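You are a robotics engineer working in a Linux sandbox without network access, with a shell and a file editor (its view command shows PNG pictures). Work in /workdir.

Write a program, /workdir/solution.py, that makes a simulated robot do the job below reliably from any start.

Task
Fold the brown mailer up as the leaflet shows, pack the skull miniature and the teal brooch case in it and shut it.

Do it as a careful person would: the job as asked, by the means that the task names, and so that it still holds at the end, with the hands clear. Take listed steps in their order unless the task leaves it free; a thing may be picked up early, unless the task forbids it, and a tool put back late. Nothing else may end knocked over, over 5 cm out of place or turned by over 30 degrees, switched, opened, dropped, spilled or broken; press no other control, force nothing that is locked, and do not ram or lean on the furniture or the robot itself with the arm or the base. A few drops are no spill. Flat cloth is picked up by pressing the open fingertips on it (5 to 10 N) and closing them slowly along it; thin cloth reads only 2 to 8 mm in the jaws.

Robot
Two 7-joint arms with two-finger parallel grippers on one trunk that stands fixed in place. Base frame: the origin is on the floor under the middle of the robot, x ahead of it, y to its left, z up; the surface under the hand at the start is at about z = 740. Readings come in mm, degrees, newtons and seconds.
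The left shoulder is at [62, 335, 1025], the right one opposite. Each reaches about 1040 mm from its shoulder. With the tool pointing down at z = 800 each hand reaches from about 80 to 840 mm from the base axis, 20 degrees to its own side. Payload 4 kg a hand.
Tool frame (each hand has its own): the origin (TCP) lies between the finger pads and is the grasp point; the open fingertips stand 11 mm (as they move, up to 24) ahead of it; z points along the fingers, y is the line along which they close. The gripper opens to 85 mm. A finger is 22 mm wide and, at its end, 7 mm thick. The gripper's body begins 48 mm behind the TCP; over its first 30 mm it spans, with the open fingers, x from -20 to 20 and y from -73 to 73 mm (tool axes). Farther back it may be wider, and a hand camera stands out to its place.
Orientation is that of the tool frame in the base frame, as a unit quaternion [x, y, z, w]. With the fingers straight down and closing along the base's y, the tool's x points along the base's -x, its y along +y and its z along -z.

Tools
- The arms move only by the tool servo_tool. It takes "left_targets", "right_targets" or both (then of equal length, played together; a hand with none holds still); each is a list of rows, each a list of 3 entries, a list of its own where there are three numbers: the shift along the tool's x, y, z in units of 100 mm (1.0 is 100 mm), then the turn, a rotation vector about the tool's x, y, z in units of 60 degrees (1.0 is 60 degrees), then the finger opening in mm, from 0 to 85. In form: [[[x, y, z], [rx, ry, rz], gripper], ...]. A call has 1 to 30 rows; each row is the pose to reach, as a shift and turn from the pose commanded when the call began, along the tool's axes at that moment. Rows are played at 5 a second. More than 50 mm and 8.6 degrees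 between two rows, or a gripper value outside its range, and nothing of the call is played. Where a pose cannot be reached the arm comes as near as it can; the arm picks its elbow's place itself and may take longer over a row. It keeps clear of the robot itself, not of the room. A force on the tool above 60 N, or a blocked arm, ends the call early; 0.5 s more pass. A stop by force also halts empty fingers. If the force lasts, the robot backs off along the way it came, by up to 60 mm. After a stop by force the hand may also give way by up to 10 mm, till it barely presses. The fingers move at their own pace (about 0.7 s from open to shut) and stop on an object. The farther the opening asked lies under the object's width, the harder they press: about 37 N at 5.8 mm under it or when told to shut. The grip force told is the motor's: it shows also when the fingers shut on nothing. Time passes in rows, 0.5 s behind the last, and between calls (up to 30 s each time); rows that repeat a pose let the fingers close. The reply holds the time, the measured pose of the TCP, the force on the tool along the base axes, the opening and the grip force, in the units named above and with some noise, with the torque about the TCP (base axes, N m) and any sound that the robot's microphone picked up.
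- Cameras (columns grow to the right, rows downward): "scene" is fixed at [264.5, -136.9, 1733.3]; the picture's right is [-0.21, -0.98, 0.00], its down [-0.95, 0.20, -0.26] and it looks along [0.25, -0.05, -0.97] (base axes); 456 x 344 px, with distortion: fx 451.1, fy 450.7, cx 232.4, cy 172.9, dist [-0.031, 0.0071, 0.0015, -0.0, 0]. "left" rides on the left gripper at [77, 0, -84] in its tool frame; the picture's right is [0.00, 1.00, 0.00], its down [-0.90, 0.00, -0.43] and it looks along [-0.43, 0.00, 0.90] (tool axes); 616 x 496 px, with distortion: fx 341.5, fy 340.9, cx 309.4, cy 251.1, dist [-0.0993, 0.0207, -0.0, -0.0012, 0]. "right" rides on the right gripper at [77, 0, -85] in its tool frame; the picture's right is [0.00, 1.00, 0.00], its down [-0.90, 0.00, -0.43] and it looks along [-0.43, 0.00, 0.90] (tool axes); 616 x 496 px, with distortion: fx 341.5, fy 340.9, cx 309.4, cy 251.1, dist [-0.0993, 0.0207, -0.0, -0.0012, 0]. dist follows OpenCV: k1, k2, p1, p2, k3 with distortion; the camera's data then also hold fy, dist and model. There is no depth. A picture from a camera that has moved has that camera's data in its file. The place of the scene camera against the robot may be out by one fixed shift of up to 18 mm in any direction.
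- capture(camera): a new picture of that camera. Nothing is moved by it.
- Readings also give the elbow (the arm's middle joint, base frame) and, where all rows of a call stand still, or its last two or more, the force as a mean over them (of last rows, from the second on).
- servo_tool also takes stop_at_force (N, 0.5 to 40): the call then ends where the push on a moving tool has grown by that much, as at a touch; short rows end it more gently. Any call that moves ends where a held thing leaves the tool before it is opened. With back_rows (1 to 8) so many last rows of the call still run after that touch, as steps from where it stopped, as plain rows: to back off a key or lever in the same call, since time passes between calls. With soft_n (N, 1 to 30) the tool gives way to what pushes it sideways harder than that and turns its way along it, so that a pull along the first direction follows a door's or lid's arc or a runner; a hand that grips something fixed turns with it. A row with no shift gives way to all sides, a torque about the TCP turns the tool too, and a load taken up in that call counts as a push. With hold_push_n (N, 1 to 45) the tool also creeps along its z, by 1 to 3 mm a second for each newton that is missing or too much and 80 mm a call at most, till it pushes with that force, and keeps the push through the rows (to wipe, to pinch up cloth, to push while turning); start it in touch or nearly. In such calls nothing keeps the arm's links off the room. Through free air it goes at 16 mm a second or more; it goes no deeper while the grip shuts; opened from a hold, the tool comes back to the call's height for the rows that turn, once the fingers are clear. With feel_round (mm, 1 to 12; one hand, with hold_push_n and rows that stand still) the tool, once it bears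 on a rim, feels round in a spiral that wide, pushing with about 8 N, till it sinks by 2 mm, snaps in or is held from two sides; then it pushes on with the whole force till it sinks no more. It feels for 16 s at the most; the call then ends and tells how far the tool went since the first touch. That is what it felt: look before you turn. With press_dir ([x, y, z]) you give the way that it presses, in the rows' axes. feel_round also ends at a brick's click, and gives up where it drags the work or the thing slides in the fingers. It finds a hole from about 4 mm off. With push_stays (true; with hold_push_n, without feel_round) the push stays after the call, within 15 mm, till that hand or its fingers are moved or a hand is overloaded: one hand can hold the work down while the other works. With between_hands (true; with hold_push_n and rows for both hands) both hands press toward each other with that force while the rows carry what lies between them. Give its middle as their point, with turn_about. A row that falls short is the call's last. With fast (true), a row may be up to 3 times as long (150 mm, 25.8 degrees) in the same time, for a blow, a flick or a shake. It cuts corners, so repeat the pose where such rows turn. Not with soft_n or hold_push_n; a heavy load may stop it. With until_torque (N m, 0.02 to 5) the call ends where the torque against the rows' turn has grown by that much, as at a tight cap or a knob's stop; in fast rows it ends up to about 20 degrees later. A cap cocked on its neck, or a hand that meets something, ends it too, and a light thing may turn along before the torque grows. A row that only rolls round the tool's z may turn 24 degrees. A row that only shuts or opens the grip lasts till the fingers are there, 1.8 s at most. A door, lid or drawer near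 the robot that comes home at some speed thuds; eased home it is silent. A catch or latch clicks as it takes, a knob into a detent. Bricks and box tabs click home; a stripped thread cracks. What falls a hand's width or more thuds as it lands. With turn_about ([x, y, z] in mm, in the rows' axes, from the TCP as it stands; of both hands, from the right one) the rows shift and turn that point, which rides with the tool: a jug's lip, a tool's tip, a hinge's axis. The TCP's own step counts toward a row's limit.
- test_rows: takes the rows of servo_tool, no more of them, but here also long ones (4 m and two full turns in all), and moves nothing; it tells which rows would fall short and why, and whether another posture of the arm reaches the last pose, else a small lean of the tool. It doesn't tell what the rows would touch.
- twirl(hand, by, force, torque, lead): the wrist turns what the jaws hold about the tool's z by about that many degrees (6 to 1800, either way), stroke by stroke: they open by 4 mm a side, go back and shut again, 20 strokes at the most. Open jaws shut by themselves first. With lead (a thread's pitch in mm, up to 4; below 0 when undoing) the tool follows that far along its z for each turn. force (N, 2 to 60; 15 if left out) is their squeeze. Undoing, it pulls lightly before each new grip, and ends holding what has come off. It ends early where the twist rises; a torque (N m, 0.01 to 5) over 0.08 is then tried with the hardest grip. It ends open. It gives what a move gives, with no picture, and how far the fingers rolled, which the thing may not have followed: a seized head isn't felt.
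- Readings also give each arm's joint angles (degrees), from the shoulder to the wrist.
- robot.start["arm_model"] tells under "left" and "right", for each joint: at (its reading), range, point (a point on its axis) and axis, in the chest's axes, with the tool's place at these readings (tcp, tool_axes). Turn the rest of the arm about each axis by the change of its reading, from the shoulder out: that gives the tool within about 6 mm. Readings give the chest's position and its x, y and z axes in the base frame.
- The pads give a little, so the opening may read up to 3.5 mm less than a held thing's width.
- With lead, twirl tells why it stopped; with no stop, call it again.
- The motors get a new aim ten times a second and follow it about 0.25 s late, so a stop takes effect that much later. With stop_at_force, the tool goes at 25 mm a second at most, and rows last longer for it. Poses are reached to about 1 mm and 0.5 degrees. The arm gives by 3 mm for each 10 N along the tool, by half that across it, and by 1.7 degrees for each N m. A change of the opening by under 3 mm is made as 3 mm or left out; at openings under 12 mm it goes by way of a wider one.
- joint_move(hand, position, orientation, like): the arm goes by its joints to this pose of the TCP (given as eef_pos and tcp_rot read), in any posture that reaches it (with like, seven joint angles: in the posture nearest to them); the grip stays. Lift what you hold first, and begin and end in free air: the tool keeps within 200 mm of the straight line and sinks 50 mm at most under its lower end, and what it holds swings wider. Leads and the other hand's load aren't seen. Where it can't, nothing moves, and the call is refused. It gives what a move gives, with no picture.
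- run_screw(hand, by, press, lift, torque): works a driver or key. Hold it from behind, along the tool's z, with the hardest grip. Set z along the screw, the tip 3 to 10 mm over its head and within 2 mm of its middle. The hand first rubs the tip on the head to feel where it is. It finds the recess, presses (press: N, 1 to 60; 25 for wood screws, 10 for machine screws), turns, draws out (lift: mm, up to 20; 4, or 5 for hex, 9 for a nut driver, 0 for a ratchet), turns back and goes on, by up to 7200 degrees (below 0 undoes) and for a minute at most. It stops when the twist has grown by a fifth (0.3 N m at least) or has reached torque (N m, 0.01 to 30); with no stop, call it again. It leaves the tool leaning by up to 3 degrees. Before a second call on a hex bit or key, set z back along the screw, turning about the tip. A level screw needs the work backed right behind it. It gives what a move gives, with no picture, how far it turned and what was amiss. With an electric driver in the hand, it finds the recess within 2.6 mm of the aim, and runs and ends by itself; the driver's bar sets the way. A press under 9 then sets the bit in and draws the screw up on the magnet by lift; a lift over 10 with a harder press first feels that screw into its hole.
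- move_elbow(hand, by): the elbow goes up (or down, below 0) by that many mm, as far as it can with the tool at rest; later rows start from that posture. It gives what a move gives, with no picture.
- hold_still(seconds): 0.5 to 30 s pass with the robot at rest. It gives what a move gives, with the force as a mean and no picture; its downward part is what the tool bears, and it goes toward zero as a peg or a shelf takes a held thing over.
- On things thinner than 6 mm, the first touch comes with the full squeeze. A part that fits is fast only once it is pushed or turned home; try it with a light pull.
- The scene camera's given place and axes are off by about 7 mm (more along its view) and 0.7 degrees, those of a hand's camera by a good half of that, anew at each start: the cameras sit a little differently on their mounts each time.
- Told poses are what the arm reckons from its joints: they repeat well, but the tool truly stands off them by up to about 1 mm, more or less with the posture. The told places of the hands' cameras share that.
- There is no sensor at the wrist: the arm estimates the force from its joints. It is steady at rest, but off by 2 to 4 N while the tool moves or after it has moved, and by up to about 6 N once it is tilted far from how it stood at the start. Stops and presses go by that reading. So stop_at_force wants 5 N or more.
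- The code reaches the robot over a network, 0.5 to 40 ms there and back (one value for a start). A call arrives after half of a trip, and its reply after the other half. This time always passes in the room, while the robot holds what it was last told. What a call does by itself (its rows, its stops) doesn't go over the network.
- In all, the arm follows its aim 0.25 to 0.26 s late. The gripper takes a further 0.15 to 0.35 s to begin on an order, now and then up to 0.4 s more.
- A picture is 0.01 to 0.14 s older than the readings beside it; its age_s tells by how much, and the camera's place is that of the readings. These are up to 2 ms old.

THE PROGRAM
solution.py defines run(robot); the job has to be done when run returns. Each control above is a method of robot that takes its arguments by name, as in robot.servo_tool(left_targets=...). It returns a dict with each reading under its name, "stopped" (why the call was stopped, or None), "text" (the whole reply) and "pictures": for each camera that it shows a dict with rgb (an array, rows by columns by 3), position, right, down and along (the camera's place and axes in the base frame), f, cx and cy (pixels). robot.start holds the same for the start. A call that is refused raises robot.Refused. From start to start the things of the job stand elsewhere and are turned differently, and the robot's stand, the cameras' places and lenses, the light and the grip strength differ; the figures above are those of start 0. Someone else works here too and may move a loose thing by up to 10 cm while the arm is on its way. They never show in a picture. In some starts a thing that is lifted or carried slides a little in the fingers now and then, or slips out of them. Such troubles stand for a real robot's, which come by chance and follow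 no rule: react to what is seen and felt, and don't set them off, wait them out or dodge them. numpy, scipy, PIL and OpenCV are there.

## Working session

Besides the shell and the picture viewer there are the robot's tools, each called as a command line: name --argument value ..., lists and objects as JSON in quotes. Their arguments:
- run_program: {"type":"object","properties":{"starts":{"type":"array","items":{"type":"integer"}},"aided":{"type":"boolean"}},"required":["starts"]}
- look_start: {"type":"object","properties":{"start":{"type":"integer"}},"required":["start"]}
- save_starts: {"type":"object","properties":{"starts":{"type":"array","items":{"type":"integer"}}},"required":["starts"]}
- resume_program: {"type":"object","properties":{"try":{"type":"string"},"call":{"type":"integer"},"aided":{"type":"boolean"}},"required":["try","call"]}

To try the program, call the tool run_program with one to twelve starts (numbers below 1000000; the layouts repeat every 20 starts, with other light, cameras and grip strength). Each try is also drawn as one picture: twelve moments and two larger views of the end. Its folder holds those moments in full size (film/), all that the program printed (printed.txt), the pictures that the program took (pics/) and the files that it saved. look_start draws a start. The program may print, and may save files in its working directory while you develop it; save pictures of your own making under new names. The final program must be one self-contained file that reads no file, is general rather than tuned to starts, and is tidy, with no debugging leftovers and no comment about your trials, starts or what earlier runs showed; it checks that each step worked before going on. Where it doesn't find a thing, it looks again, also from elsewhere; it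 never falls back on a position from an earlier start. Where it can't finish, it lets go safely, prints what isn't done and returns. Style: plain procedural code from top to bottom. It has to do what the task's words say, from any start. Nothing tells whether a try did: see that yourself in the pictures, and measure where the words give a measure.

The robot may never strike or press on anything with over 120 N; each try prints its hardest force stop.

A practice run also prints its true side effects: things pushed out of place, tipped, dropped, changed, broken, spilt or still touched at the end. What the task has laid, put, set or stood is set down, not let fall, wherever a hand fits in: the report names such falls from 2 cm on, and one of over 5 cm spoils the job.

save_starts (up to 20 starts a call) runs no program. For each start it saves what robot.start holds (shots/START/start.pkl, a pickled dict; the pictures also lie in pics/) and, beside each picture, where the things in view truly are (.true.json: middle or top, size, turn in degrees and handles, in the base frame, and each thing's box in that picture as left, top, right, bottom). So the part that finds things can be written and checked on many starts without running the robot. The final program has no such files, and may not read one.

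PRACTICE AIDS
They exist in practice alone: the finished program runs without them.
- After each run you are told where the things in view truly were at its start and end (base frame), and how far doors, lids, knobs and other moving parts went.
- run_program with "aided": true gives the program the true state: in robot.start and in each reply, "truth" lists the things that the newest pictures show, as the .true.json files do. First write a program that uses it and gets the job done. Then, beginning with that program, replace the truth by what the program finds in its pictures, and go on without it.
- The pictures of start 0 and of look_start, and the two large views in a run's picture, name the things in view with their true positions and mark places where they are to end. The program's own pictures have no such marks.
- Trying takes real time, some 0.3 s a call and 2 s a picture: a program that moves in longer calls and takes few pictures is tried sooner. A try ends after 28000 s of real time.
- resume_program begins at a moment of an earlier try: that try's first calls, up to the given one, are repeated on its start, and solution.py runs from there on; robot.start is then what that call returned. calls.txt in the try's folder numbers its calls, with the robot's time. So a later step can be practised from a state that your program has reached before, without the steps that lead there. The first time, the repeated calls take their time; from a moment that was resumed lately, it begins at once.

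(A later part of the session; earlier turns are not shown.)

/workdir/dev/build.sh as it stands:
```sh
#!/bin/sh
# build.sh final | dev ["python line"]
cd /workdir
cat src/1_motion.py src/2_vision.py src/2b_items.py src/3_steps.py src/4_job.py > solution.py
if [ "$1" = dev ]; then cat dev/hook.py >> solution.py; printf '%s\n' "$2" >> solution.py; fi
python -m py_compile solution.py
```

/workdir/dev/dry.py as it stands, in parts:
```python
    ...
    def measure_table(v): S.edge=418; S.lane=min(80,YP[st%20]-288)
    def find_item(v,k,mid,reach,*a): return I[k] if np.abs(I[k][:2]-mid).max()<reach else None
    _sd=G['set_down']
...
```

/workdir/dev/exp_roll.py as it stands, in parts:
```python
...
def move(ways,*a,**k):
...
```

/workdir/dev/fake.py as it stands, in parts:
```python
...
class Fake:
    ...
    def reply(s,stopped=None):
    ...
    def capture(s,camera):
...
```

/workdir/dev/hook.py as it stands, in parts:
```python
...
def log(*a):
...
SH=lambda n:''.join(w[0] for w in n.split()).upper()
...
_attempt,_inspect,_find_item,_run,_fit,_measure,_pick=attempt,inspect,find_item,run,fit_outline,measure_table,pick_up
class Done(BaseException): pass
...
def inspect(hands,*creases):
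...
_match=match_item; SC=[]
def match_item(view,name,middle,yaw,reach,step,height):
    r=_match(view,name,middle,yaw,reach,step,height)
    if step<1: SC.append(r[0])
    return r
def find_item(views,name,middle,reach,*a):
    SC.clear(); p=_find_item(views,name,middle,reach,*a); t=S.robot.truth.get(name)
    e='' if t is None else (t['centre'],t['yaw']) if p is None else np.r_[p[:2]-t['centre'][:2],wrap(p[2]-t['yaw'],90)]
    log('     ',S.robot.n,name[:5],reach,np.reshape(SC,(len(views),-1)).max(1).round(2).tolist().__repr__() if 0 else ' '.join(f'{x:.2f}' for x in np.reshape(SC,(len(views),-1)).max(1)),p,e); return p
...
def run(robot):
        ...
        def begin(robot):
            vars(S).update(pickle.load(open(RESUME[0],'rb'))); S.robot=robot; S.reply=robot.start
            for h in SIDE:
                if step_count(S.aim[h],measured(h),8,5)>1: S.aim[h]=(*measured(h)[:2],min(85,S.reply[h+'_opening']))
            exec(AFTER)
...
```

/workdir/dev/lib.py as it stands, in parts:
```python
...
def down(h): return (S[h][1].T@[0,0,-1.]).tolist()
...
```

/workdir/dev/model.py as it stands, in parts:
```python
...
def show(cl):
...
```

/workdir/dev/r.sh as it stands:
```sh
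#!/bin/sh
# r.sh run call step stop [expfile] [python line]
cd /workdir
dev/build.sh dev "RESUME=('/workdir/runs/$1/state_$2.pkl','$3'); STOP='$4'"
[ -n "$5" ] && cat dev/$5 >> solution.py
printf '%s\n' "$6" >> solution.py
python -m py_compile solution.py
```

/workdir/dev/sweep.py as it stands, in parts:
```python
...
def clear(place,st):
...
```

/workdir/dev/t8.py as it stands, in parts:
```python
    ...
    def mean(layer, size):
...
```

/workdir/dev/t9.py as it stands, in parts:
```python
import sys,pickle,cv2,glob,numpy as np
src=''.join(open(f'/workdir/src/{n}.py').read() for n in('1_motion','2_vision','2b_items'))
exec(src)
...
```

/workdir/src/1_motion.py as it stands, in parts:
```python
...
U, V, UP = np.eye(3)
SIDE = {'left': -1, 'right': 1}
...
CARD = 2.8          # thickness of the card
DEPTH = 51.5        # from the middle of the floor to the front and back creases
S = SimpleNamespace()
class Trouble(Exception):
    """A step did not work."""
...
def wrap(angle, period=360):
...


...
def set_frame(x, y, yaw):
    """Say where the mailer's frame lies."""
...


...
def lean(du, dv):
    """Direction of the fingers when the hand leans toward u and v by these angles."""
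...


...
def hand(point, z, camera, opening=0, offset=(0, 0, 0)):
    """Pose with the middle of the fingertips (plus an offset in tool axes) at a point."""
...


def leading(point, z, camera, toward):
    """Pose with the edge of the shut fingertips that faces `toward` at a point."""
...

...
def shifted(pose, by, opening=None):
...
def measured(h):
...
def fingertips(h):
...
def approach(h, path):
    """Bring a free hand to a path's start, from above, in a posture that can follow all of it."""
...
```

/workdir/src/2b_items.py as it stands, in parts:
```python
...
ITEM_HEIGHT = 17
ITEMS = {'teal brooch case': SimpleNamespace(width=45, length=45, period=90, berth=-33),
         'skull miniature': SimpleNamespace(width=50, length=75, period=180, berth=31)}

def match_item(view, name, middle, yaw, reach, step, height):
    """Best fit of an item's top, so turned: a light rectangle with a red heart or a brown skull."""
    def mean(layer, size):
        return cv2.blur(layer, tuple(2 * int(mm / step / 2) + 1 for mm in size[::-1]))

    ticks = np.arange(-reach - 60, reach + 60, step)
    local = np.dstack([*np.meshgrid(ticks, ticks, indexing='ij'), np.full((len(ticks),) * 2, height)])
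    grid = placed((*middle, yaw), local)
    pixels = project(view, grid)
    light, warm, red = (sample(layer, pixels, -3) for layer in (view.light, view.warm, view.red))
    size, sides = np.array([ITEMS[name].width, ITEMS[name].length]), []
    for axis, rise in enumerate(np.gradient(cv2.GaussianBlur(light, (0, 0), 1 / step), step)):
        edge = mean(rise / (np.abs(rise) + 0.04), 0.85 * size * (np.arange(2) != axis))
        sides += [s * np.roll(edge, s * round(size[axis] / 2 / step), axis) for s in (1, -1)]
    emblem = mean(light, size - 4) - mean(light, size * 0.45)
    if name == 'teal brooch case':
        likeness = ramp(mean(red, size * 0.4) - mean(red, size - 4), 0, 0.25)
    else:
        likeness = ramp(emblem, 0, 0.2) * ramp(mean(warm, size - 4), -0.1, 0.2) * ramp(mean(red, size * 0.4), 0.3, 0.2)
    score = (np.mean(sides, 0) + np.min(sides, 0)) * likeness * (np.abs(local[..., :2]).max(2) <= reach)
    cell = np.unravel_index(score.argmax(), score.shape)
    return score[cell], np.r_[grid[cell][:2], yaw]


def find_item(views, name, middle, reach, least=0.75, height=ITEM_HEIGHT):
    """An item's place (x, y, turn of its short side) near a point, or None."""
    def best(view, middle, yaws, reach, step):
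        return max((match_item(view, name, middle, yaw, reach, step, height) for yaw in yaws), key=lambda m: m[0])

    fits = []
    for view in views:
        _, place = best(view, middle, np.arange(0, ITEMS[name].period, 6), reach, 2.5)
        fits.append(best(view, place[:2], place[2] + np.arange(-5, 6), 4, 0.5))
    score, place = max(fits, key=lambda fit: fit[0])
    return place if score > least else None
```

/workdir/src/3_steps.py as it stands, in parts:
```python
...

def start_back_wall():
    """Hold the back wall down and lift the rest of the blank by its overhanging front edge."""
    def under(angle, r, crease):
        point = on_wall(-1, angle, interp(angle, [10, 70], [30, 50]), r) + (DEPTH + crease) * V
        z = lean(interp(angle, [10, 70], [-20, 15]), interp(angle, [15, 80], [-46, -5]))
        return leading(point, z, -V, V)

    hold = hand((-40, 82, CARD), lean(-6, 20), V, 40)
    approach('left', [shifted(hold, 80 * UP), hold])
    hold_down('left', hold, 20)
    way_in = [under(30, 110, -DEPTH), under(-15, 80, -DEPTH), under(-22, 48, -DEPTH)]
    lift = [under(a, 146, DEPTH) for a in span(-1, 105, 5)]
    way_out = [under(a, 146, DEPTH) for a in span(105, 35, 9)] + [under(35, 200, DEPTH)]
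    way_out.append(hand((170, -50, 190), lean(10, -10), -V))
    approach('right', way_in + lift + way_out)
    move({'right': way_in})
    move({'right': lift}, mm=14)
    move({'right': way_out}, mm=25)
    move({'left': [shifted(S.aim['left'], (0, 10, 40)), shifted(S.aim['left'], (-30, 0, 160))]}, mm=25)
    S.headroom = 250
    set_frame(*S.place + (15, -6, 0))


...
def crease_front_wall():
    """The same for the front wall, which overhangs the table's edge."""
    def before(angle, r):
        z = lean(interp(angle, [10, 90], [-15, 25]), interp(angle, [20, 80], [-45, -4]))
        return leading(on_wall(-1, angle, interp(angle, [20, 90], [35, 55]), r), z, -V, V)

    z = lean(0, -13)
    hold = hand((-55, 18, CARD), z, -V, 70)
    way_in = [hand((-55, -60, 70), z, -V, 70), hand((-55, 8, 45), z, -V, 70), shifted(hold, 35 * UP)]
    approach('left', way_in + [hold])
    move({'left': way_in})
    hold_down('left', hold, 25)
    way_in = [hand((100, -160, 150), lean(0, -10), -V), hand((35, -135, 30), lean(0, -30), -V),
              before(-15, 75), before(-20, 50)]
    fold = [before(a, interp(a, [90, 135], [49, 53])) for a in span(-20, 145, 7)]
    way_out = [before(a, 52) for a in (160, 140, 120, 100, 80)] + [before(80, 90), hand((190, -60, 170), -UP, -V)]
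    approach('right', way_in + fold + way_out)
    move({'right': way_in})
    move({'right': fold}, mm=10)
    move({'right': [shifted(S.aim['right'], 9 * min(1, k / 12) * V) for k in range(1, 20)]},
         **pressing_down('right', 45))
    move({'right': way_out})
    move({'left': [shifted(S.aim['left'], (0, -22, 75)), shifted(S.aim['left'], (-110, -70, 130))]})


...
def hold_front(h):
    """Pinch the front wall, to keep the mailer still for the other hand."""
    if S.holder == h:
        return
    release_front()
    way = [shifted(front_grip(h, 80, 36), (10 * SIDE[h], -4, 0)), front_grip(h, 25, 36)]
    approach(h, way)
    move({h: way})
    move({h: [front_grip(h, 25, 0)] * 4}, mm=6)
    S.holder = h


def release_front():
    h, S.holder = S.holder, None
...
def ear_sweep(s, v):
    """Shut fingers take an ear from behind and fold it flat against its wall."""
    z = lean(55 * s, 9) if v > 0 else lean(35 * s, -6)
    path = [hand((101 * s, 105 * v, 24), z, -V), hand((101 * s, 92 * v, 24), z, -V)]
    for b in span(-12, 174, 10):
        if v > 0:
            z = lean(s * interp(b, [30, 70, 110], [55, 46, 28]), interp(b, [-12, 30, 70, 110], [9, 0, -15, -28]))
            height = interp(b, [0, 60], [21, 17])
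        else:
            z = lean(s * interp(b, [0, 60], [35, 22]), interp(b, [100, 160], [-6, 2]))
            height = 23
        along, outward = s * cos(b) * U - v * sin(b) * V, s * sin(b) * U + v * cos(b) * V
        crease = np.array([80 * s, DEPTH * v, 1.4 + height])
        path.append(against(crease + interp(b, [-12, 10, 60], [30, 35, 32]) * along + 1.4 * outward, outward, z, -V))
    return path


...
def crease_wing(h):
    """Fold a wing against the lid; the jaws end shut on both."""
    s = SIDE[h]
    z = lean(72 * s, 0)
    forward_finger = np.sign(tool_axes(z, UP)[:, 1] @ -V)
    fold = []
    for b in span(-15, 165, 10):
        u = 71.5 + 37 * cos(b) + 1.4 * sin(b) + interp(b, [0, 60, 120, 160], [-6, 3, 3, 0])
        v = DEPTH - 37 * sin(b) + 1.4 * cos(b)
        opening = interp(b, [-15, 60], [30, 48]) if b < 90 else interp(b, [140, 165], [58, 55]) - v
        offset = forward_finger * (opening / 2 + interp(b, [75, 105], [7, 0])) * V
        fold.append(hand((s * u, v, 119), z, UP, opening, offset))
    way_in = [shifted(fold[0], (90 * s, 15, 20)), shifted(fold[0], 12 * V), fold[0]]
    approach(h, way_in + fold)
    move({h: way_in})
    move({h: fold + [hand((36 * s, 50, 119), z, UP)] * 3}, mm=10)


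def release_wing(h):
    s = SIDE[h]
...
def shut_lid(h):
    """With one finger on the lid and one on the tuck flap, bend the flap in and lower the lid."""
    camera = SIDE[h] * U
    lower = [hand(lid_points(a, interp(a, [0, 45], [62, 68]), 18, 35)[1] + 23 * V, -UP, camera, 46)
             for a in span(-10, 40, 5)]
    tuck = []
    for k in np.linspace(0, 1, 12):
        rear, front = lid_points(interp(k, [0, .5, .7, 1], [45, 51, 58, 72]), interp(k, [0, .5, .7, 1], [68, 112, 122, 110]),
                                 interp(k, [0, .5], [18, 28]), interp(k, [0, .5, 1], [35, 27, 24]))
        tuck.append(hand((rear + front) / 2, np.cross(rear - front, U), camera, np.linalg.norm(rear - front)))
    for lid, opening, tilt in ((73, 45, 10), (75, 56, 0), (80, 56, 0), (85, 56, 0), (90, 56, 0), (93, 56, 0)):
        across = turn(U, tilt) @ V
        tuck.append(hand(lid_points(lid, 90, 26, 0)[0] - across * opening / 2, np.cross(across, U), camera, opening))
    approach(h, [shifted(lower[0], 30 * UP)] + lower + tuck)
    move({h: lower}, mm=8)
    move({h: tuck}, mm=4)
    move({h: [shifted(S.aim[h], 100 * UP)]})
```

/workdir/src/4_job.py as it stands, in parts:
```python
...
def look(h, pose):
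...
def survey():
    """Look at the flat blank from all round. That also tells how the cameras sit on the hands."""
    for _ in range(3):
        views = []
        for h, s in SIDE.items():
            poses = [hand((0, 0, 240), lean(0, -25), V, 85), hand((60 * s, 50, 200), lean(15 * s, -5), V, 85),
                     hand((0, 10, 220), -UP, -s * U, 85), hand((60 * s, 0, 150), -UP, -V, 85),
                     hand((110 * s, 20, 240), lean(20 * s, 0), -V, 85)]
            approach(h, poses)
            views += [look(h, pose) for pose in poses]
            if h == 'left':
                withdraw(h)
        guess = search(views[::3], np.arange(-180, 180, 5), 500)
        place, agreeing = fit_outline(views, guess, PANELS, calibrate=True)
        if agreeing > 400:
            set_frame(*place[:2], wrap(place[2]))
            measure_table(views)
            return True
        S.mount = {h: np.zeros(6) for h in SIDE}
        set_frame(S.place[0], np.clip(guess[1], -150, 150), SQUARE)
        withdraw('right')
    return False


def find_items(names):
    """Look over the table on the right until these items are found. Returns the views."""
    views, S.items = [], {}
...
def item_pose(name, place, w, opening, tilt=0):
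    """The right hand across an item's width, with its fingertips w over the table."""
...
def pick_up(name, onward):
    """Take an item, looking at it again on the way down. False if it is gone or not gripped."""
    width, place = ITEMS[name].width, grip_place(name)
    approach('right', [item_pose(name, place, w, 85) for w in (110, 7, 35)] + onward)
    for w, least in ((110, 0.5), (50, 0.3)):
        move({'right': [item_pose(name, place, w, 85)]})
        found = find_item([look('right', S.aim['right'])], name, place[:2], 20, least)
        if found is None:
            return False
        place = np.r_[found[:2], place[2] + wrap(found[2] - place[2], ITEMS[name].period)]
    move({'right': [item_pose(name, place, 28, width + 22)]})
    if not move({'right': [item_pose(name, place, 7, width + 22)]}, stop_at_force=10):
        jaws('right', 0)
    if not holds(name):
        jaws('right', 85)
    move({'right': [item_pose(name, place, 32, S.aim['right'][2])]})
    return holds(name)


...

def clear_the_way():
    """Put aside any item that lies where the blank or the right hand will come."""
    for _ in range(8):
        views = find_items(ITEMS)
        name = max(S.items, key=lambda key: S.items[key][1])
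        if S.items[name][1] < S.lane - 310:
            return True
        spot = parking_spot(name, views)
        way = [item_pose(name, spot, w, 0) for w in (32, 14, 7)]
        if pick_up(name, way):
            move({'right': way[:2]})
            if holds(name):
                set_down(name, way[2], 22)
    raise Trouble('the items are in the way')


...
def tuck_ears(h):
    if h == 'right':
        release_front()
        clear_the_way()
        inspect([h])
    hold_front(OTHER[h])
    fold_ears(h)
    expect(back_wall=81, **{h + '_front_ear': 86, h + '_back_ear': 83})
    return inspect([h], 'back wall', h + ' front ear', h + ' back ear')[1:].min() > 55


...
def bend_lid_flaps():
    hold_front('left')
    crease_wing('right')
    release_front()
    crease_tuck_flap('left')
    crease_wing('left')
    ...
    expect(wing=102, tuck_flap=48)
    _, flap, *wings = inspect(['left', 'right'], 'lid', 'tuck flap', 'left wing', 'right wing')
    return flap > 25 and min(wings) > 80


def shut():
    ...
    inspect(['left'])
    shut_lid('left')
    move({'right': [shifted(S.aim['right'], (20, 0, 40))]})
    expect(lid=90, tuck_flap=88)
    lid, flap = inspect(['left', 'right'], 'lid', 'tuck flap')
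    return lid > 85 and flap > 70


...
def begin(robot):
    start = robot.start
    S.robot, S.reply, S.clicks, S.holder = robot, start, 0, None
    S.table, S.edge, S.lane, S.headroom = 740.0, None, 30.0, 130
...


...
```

```bash
cd /workdir; cp -r src /tmp/src_058; python - <<'E'
import re
def sub(f,a,b):
    p=f'src/{f}.py'; s=open(p).read(); assert s.count(a)==1,(f,a,s.count(a)); open(p,'w').write(s.replace(a,b))
# items
sub('2b_items','def match_item(view, name, middle, yaw, reach, step, height):','def match_item(view, name, middle, yaw, reach, step, height, shaded):')
sub('2b_items',"""    score = (np.mean(sides, 0) + np.min(sides, 0)) * likeness * (np.abs(local[..., :2]).max(2) <= reach)
""","""    outline = 2 * np.mean(sides, 0) if shaded else np.mean(sides, 0) + np.min(sides, 0)
    score = outline * likeness * (np.abs(local[..., :2]).max(2) <= reach)
""")
sub('2b_items','''least=0.75, height=ITEM_HEIGHT):
    """An item's place (x, y, turn of its short side) near a point, or None."""''','''least=0.9, height=ITEM_HEIGHT, shaded=False):
    """An item's place (x, y, turn of its short side) near a point, or None. In shade a side may not show."""''')
sub('2b_items',"""        return max((match_item(view, name, middle, yaw, reach, step, height) for yaw in yaws), key=lambda m: m[0])
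""","""        matches = [match_item(view, name, middle, yaw, reach, step, height, shaded) for yaw in yaws]
        return max(matches, key=lambda match: match[0])
""")
sub('4_job',"""    for w, least in ((110, 0.5), (50, 0.3)):
        move({'right': [item_pose(name, place, w, 85)]})
        found = find_item([look('right', S.aim['right'])], name, place[:2], 20, least)
        if found is None:
            return False
        place = np.r_[found[:2], place[2] + wrap(found[2] - place[2], ITEMS[name].period)]
""","""    for w in (110, 50):
        move({'right': [item_pose(name, place, w, 85)]})
        found = find_item([look('right', S.aim['right'])], name, place[:2], 30, 0.65, shaded=True)
        if found is not None:
            change = wrap(found - place, np.array([360, 360, ITEMS[name].period]))
            place = place + change * (0.5 if np.abs(change).max() < 10 else 1)
        elif np.linalg.norm(place[:2] - S.lost_at) > 10:
            S.lost_at = place[:2]
            return False
""")
sub('4_job',"S.robot, S.reply, S.clicks, S.holder = robot, start, 0, None","S.robot, S.reply, S.clicks, S.holder, S.lost_at = robot, start, 0, None, np.zeros(2)")
# wings
sub('3_steps',"""    move({h: fold + [hand((36 * s, 50, 119), z, UP)] * 3}, mm=10)
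""","""    move({h: fold + [hand((36 * s, 50, 119), z, UP)] * 3}, mm=10)
    if S.reply[h + '_opening'] < 1.6 * CARD:
        raise Trouble('the fingers missed the wing')
""")
sub('4_job',"""    _, flap, *wings = inspect(['left', 'right'], 'lid', 'tuck flap', 'left wing', 'right wing')
    return flap > 25 and min(wings) > 80
""","""    return inspect(['left', 'right'], 'lid', 'tuck flap')[1] > 25
""")
# holder
sub('3_steps',"""    if S.holder == h:
        return
    release_front()
""","""    if S.holder == h and S.reply[h + '_opening'] > CARD / 3:
        return
    release_front()
""")
sub('3_steps',"""    S.holder = h


def release""","""    if S.reply[h + '_opening'] < CARD / 3:
        raise Trouble('the fingers missed the front wall')
    S.holder, S.angles['front wall'] = h, 90


def release""")
sub('2_vision',"""        return False
    set_frame(*place[:2], wrap(place[2]))
""","""        return False
    if S.holder and S.reply[S.holder + '_opening'] > CARD / 3:      # in the jaws it can only slide sideways
        place = S.place + S.axes[:, 0] * (S.axes[:, 0] @ (place - S.place))
    set_frame(*place[:2], wrap(place[2]))
""")
sub('4_job',"""        clear_the_way()
        inspect([h])
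""","""        clear_the_way()
        inspect(['left', 'right'])
""")
sub('4_job',"h + ' back ear')[1:].min() > 55","h + ' back ear')[1:].min() > 70")
sub('3_steps',"height = interp(b, [0, 60], [21, 17])","height = interp(b, [0, 50, 105, 150], [21, 15, 24, 17])     # rising lifts the ear over the slot")
# ways in
sub('3_steps',"    way_in = [under(30, 110, -DEPTH), under(-15, 80, -DEPTH), under(-22, 48, -DEPTH)]\n","    way_in = way_round_edge() + [under(-22, 48, -DEPTH)]\n")
sub('3_steps',"""    way_in = [hand((100, -160, 150), lean(0, -10), -V), hand((35, -135, 30), lean(0, -30), -V),
              before(-15, 75), before(-20, 50)]
""","""    way_in = [hand((100, -160, 150), lean(0, -10), -V)] + way_round_edge() + [before(-20, 50)]
""")
sub('3_steps','''def start_back_wall():''','''def way_round_edge():
    """Down past the edge of the front wall, where that overhangs the table."""
    return [leading((33, v, w), lean(-12, tilt), -V, V) for v, w, tilt in ((-128, 50, -22), (-124, -19, -30))]


def start_back_wall():''')
# shut
sub('3_steps','''bend the flap in and lower the lid."""''','''bend the flap in and lower the lid.

    True if nothing kept the fingers from going all the way down.
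    """''')
sub('3_steps',"""    move({h: [shifted(S.aim[h], 100 * UP)]})
""","""    down = measured(h)[0][2] < tuck[-1][0][2] + 4
    move({h: [shifted(S.aim[h], 100 * UP)]})
    return down
""")
sub('4_job',"    shut_lid('left')\n","    down = shut_lid('left')\n")
sub('4_job',"return lid > 85 and flap > 70","return down and lid > 85 and flap > 70")
s=open('dev/hook.py').read()
s=s.replace("def match_item(view,name,middle,yaw,reach,step,height):\n    r=_match(view,name,middle,yaw,reach,step,height)","def match_item(view,name,middle,yaw,reach,step,*a):\n    r=_match(view,name,middle,yaw,reach,step,*a)")
s=s.replace("def find_item(views,name,middle,reach,*a):\n    SC.clear(); p=_find_item(views,name,middle,reach,*a)","def find_item(views,name,middle,reach,*a,**k):\n    SC.clear(); p=_find_item(views,name,middle,reach,*a,**k)")
s=s.replace("vars(S).update(pickle","S.lost_at=np.zeros(2); vars(S).update(pickle")
open('dev/hook.py','w').write(s)
E
cat > dev/exp_ear.py <<'E'
def fold_ears(h):
    s = SIDE[h]
    back, front = ear_sweep(s, 1), ear_sweep(s, -1)
    way_in = [shifted(back[0], (70 * s, -20, 110)), shifted(back[0], (45 * s, 0, 35)), back[0]]
    approach(h, way_in + back)
    move({h: way_in})
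    for i in range(0,len(back),2):
        move({h: back[i:i+2]}, mm=10)
        r=S.robot.robot.capture(camera='scene'); t=r['truth']; t=t['things'] if isinstance(t,dict) else t
        A={x['name'].replace('brown mailer ',''):x for x in t}
        S.robot.capture(camera=h); A.update(S.robot.truth)
        log(i,' '.join(f"{SH(k)}={A[k]['now']:.1f}" for k in (h+' back ear','back wall') if k in A),S.axes.T@(fingertips(h)-S.origin),S.axes.T@S.reply[h+'_contact_force'])
    raise Done()
E
dev/r.sh 058_start54 171 'fold the left ears' 'fold the right ears' exp_ear.py; cat dev/fake.py | head -60
```

```text
"""kinematic dry run: prints joint margins per stage"""
import sys,pickle,numpy as np,os,time
from scipy.spatial.transform import Rotation as Rot
class Fake:
    class Refused(Exception): pass
    def __init__(s,G,st):
        s.G=G; s.start=pickle.load(open(f'/workdir/shots/{st}/start.pkl','rb'))
        s.q={h:np.array(s.start[h+'_joint angles']) for h in('left','right')}
        s.cmd={h:(np.array(s.start[h+'_eef_pos']),Rot.from_quat(s.start[h+'_tcp_rot']).as_matrix(),85) for h in s.q}
        s.leaf=999; s.L=pickle.load(open('/workdir/dev/leaflet.pkl','rb')).get(st%20,([790,-400],-90)); s.t=0; s.el=0; s.worst={h:(99,0) for h in s.q}; s.ext=[]
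    def reply(s,stopped=None):
        r=dict(stopped=stopped,text='',t=round(s.t))
        for h in s.q:
            r[h+'_eef_pos']=s.cmd[h][0]; r[h+'_tcp_rot']=Rot.from_matrix(s.cmd[h][1]).as_quat(); r[h+'_opening']=(s.cmd[h][2] if s.cmd[h][2]>1 or not s.G['TAG'][0] in('items','pack') else 48); r[h+'_joint angles']=s.q[h]
        return r
    def reach(s,h,pose,q=None):
        arm=s.G['S'].arms[h]; f=s.G['inverse'](arm,pose,s.q[h] if q is None else np.array(q))
        if f is None: s.worst[h]=(-99,0); s.cmd[h]=pose; return
        if h=='right':
            c,yaw=s.L; A=s.G['turn'](np.array([0,0,1.]),yaw); wr=pose[0]-310*pose[1][:,2]
            for pts,rad in((np.linspace(pose[0]-60*pose[1][:,2],wr,8),45),(np.linspace(wr,f[1],6),50),(pose[0]+np.array([[77,0,-85],[0,60,-50],[0,-60,-50]])@pose[1].T,22)):
                q=(pts-(*c,740))@A+(0,96.5,0); t=np.clip(q[:,1]*.451+q[:,2]*.892,0,297)
                d=np.linalg.norm(np.c_[np.maximum(np.abs(q[:,0])-210,0),q[:,1]-t*.451,q[:,2]-t*.892],axis=1).min()-rad
                s.leaf=min(s.leaf,d)
                if d<12 and os.environ.get('L'):
                    import traceback; print('\n  LEAF',round(d),rad,pose[0].round(),pose[1][:,2].round(1)*10,[x.name for x in traceback.extract_stack()[-8:-2]],end='')
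        s.q[h]=f[0]; s.cmd[h]=pose; m=np.minimum(f[0]-arm['range'][:,0],arm['range'][:,1]-f[0])
        if h=='right': s.el=min(getattr(s,'el',0),f[1][1])
        if m.min()<3 and os.environ.get('V'):
            import traceback; print('\n   LOW',h,f[0].round(),pose[0].round(),[x.name for x in traceback.extract_stack()[-8:-2]],end=' ')
        s.worst[h]=min(s.worst[h],(round(m.min()),m.argmin()+1))
    def servo_tool(s,left_targets=None,right_targets=None,**kw):
        for h,rows in(('left',left_targets),('right',right_targets)):
            if rows is None: continue
            assert len(rows)<=30
            stop=kw.get('stop_at_force')==6
            if stop: rows=rows[:max(1,len(rows)//2)]
            p,R,_=s.cmd[h]; n=len(rows)
            for d,w,g in rows: s.reach(h,(p+R@np.array(d)*100,R@Rot.from_rotvec(np.array(w)*60,degrees=True).as_matrix(),g))
        s.t+=n*0.2+0.5
        return s.reply('force' if stop else None)
    def joint_move(s,hand,position,orientation,like):
        q0=s.q[hand]; s.reach(hand,(np.array(position),Rot.from_quat(orientation).as_matrix(),s.cmd[hand][2]),like); s.t+=1+np.abs(q0-s.q[hand]).max()/20
        P=np.array([s.G['forward'](s.G['S'].arms[hand],q0+(s.q[hand]-q0)*f)[0] for f in np.linspace(0,1,15)])
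        s.ext.append((hand,P)); os.environ.get('V') and print('\n    J',hand[0],q0.round(),s.q[hand].round(),end=' ')
        return s.reply()
    def hold_still(s,seconds): return s.reply()
    def capture(s,camera):
        r=s.reply(); r['pictures']={camera:{}}; return r
    def summary(s):
        o=' '.join(f'{h[0]}:{s.worst[h][0]}(j{s.worst[h][1]})' for h in s.q if s.worst[h][0]<99); S=s.G['S']
        o+=' J'+''.join(h[0] for h,P in s.ext)+(' z%.0f x%.0f y%.0f..%.0f'%(min(P[:,2].min() for h,P in s.ext),max(P[:,0].max() for h,P in s.ext),min(P[:,1].min() for h,P in s.ext),max(P[:,1].max() for h,P in s.ext)) if s.ext else '')+(f' wall {s.el-(S.lane-597):.0f}' if s.el-(S.lane-597)<130 else ''); s.el=0
        o+=f' LEAF {s.leaf:.0f}' if s.leaf<25 else ''; s.leaf=999
        s.worst={h:(99,0) for h in s.q}; s.ext=[]
        return o
```

resume_program --try "058_start54" --call 171 --aided true

```text
start 54: the program ran to its end; ended at 350 s after 39 calls; force stops 0; side effects: art mailer front is still touched; art mailer left back ear is still touched; picture: runs/059_start54/film.png
truly, at the start (base frame, mm): brown mailer middle [579.0, -43.0, 741.0], turned -56.0 degrees; skull miniature middle [511.0, -284.0, 748.0], turned 176.0 degrees; brown mailer inside top [583.0, -41.0, 743.0], turned -56.0 degrees; teal brooch case middle [633.0, -298.0, 748.0], turned 124.0 degrees; blue painting block middle [500.0, 600.0, 749.0], turned -90.0 degrees; white painting block middle [500.0, 520.0, 749.0], turned -90.0 degrees; yellow painting block middle [500.0, 440.0, 749.0], turned -90.0 degrees; fittings board middle [523.0, 780.0, 748.0], turned -90.0 degrees; mounted film middle [653.0, 802.0, 823.0], turned -90.0 degrees; register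 pin middle [553.0, 830.0, 764.0], turned -90.0 degrees; leaflet middle [802.0, 530.0, 873.0], turned -90.0 degrees; film holder middle [650.0, 802.0, 756.0], turned -90.0 degrees; brown mailer right front ear middle [571.0, -172.0, 741.0], turned to -0.0 degrees (shut 90.0, open 0.0); press platen middle [598.0, 255.0, 761.0], turned 0.0 degrees; leaflet middle [802.0, -425.0, 873.0], turned -90.0 degrees; brown mailer front wall middle [513.0, -88.0, 741.0], turned to 0.0 degrees (shut 90.0, open 0.0)
truly, at the end (base frame, mm): brown mailer middle [506.0, -36.0, 742.0], turned -90.0 degrees; brown mailer inside top [510.0, -36.0, 743.0], turned -90.0 degrees; teal brooch case middle [581.0, -480.0, 748.0], turned 90.0 degrees; brown mailer left back ear middle [558.0, 22.0, 770.0], turned to 164.8 degrees (shut 90.0, open 0.0); brown mailer right front ear middle [444.0, -135.0, 770.0], turned to -28.1 degrees (shut 90.0, open 0.0); brown mailer front wall middle [455.0, -36.0, 771.0], turned to 89.9 degrees (shut 90.0, open 0.0); brown mailer back wall middle [563.0, -36.0, 770.0], turned to 79.5 degrees (shut 90.0, open 0.0); brown mailer left outer wall middle [507.0, 77.0, 742.0], turned to 0.3 degrees (shut 90.0, open 0.0); brown mailer left lid wing middle [578.0, 57.0, 848.0], turned to 1.3 degrees (shut 90.0, open 0.0); brown mailer right outer wall middle [506.0, -148.0, 742.0], turned to 0.2 degrees (shut 90.0, open 0.0); brown mailer left wall top middle [507.0, 109.0, 742.0], turned to 0.1 degrees (shut 90.0, open 0.0); brown mailer left front ear middle [443.0, 63.0, 769.0], turned to -34.2 degrees (shut 90.0, open 0.0); brown mailer lid middle [578.0, -36.0, 848.0], turned to 0.4 degrees (shut 90.0, open 0.0); brown mailer right wall top middle [506.0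, -181.0, 742.0], turned to -0.4 degrees (shut 90.0, open 0.0); brown mailer left inner wall middle [507.0, 140.0, 742.0], turned to -0.0 degrees (shut 90.0, open 0.0); brown mailer right back ear middle [577.0, -133.0, 766.0], turned to -39.3 degrees (shut 90.0, open 0.0)
truly, parts that move: brown mailer right front ear turns from 90 (shut) to 0 (open) degrees: -0 at the start, -55.4 to 0.4 on the way, -28.1 at the end; brown mailer front wall turns from 90 (shut) to 0 (open) degrees: 0 at the start, 0 to 157.5 on the way, 89.9 at the end; brown mailer left wall top turns from 90 (shut) to 0 (open) degrees: -0 at the start, -0 to 0.1 on the way, 0.1 at the end; brown mailer left inner wall turns from 90 (shut) to 0 (open) degrees: -0 at the start, -0 to -0 on the way, -0 at the end; brown mailer left outer wall turns from 90 (shut) to 0 (open) degrees: -0 at the start, -0 to 0.9 on the way, 0.3 at the end; brown mailer left back ear turns from 90 (shut) to 0 (open) degrees: 0 at the start, -78.8 to 164.8 on the way, 164.8 at the end; brown mailer left front ear turns from 90 (shut) to 0 (open) degrees: -0 at the start, -66.5 to -0 on the way, -34.2 at the end; brown mailer left lid wing turns from 90 (shut) to 0 (open) degrees: 0 at the start, 0 to 1.5 on the way, 1.3 at the end
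```

```bash
cd /workdir; cat runs/059*/log.txt
```

```text
== fold the left ears call 0 t 324.4 clock 427
0 LBE=-37.2 BW=88.1 [-101.4   92.2   23.6] [ 0.2 -1.8  0. ]
2 LBE=-3.2 BW=88.1 [-111.9   65.6   21.9] [ 0.3 -2.2 -0.5]
4 LBE=14.9 BW=88.2 [-117.4   54.    20.3] [-1.3 -1.7  1. ]
6 LBE=33.2 BW=88.2 [-114.8   42.3   17.9] [-0.7 -1.9  1.4]
8 LBE=52.4 BW=89.4 [-107.8   31.9   17.7] [-0.4 -1.2  0.5]
10 LBE=73.2 BW=89.2 [-97.7  22.8  20.6] [-0.9 -0.5  0. ]
12 LBE=93.2 BW=88.5 [-85.1  19.4  23.6] [-1.  -2.1 -0.7]
14 LBE=109.3 BW=88.3 [-75.   18.5  23.1] [-0.1 -1.  -0.4]
16 LBE=127.0 BW=87.5 [-65.5  21.2  20.5] [-1.7 -3.6 -0.3]
18 LBE=146.5 BW=85.9 [-56.   26.2  18.6] [ 0.2 -3.7  0.3]
20 LBE=164.8 BW=79.5 [-48.9  36.3  18. ] [ 1.4 -3.4 -1.2]
end t 350.3 clock 510
```

```bash
cd /workdir; sed -i 's/interp(b, \[0, 50, 105, 150\], \[21, 15, 24, 17\])/interp(b, [40, 105, 150], [21, 28, 17])/' src/3_steps.py
python - <<'E'
s=open('dev/fake.py').read()
s=s.replace("r=dict(stopped=stopped,text='',t=round(s.t))","r=dict(stopped=stopped,text='heard: click',t=round(s.t))").replace("s.cmd[h][2] if s.cmd[h][2]>1 or not s.G['TAG'][0] in('items','pack') else 48","max(6,s.cmd[h][2])")
open('dev/fake.py','w').write(s)
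s=open('dev/dry.py').read().replace("def find_item(v,k,mid,reach,*a)","def find_item(v,k,mid,reach,*a,**kw)")
open('dev/dry.py','w').write(s)
E
(python dev/dry.py 0 2 6 > /tmp/d1 & python dev/dry.py 12 14 16 >/tmp/d2; wait); cat /tmp/d1 /tmp/d2; dev/build.sh dev
```

```text
## 0 s l:5(j7) r:32(j7) J | ctw r:18(j7) Jr z990 x503 y-337..-284 | fbw l:3(j7) r:10(j7) Jllrrrl z967 x735 y-304..307 LEAF 14 | ffw l:24(j4) r:17(j4) Jrrrr z986 x735 y-310..-116 wall 101 | dfe l:26(j7) r:35(j4) J | tel l:14(j4) Jlll z997 x729 y31..245 | ter l:16(j5) r:14(j4) Jlrrr z996 x741 y-320..243 LEAF 21 | sbw r:16(j6) J | lsr l:32(j5) r:20(j5) J | lsl l:15(j5) r:17(j5) J | pt r:13(j5) J | ps r:14(j5) J | blf l:19(j5) r:16(j6) Jrl z992 x475 y-245..263 | s l:19(j5) r:14(j6) Jlll z989 x730 y142..415 | The mailer is folded, packed and shut.
t 557 cpu 7

## 2 s l:16(j7) r:25(j7) J wall 97 | ctw r:7(j7) Jrr z981 x504 y-275..-206 wall 99 | fbw l:16(j6) r:14(j7) Jrrrr z989 x726 y-270..-25 | ffw l:20(j4) r:25(j5) Jrrr z988 x723 y-217..-12 wall 91 | dfe l:27(j7) r:42(j4) J | tel l:14(j4) Jlll z996 x747 y103..379 | ter l:16(j5) r:17(j4) Jlrrr z997 x736 y-235..306 | sbw r:21(j6) J | lsr l:32(j4) r:20(j5) J | lsl l:15(j5) r:17(j5) J | pt r:14(j5) J | ps r:14(j5) J | blf l:15(j6) r:20(j6) Jrl z992 x475 y-182..326 | s l:17(j5) r:19(j6) Jlll z990 x732 y220..503 | The mailer is folded, packed and shut.
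t 539 cpu 8

## 6 s l:6(j7) r:32(j7) J | ctw r:14(j5) Jrrr z995 x737 y-431..-200 | fbw l:6(j7) r:6(j7) Jrrrrrl z980 x743 y-401..227 | ffw l:21(j6) r:4(j5) Jrrrr z990 x738 y-381..-183 | dfe l:43(j6) r:15(j5) Jr z997 x450 y-259..-216 | tel l:16(j4) Jlll z1002 x670 y-44..151 | ter l:22(j5) r:13(j4) Jlll z985 x723 y68..197 LEAF 5 | sbw r:12(j6) J LEAF 20 | lsr l:39(j4) r:18(j5) J | lsl l:22(j5) r:17(j5) J | pt r:18(j5) J | ps r:14(j5) J | blf l:17(j6) r:19(j5) Jrl z991 x476 y-295..213 LEAF 22 | s l:16(j7) r:19(j5) Jlll z990 x730 y87..347 | The mailer is folded, packed and shut.
t 558 cpu 7

## 12 s l:16(j7) r:22(j7) J wall 101 | ctw r:15(j5) Jrrr z994 x732 y-294..-57 wall 109 | fbw l:16(j6) r:17(j5) Jrrrrrr z984 x742 y-269..-41 | ffw l:20(j4) r:24(j4) Jrrr z987 x724 y-233..-30 wall 94 | dfe l:25(j7) r:40(j4) J | tel l:14(j4) Jlll z997 x745 y90..372 | ter l:16(j5) r:16(j4) Jlrrr z997 x737 y-251..293 | sbw r:20(j6) J | lsr l:32(j4) r:20(j5) J | lsl l:15(j5) r:17(j5) J | pt r:9(j5) J | ps r:14(j5) J | blf l:16(j6) r:19(j6) Jrl z992 x475 y-195..313 | s l:18(j5) r:18(j6) Jlll z990 x731 y204..485 | The mailer is folded, packed and shut.
t 587 cpu 8

## 14 s l:6(j7) r:18(j7) Jrr z919 x581 y-260..-228 wall 108 | ctw r:16(j7) J | fbw l:6(j7) r:6(j7) Jrrrrrrl z943 x739 y-382..227 | ffw l:24(j6) r:4(j5) Jrrrr z990 x738 y-381..-183 | dfe l:44(j7) r:15(j5) Jr z997 x450 y-259..-216 | tel l:16(j4) Jlll z1004 x688 y-32..151 | ter l:22(j5) r:13(j4) Jlll z985 x723 y68..197 | sbw r:12(j6) J | lsr l:39(j4) r:18(j5) J | lsl l:22(j5) r:17(j5) J | pt r:26(j6) J | ps r:13(j5) J | blf l:17(j6) r:19(j5) Jrl z991 x476 y-295..213 | s l:16(j7) r:19(j5) Jlll z990 x731 y87..347 | The mailer is folded, packed and shut.
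t 589 cpu 8

## 16 s l:4(j7) r:18(j7) Jrr z934 x581 y-260..-235 | ctw r:0(j7) Jr z993 x502 y-387..-322 wall 123 | fbw l:4(j7) r:4(j7) Jllrrrl z961 x738 y-376..257 | ffw l:25(j6) r:4(j5) Jrrrr z990 x738 y-381..-183 | dfe l:32(j7) r:15(j5) Jr z997 x450 y-259..-216 | tel l:16(j4) Jll z1006 x699 y-30..160 | ter l:22(j5) r:13(j4) Jlll z985 x723 y68..197 | sbw r:12(j6) J | lsr l:39(j4) r:18(j5) J | lsl l:22(j5) r:17(j5) J | pt r:25(j5) J | ps r:13(j5) J | blf l:17(j6) r:19(j5) Jrrl z990 x477 y-295..213 | s l:16(j7) r:19(j5) Jlll z990 x730 y87..347 | The mailer is folded, packed and shut.
t 557 cpu 8
```

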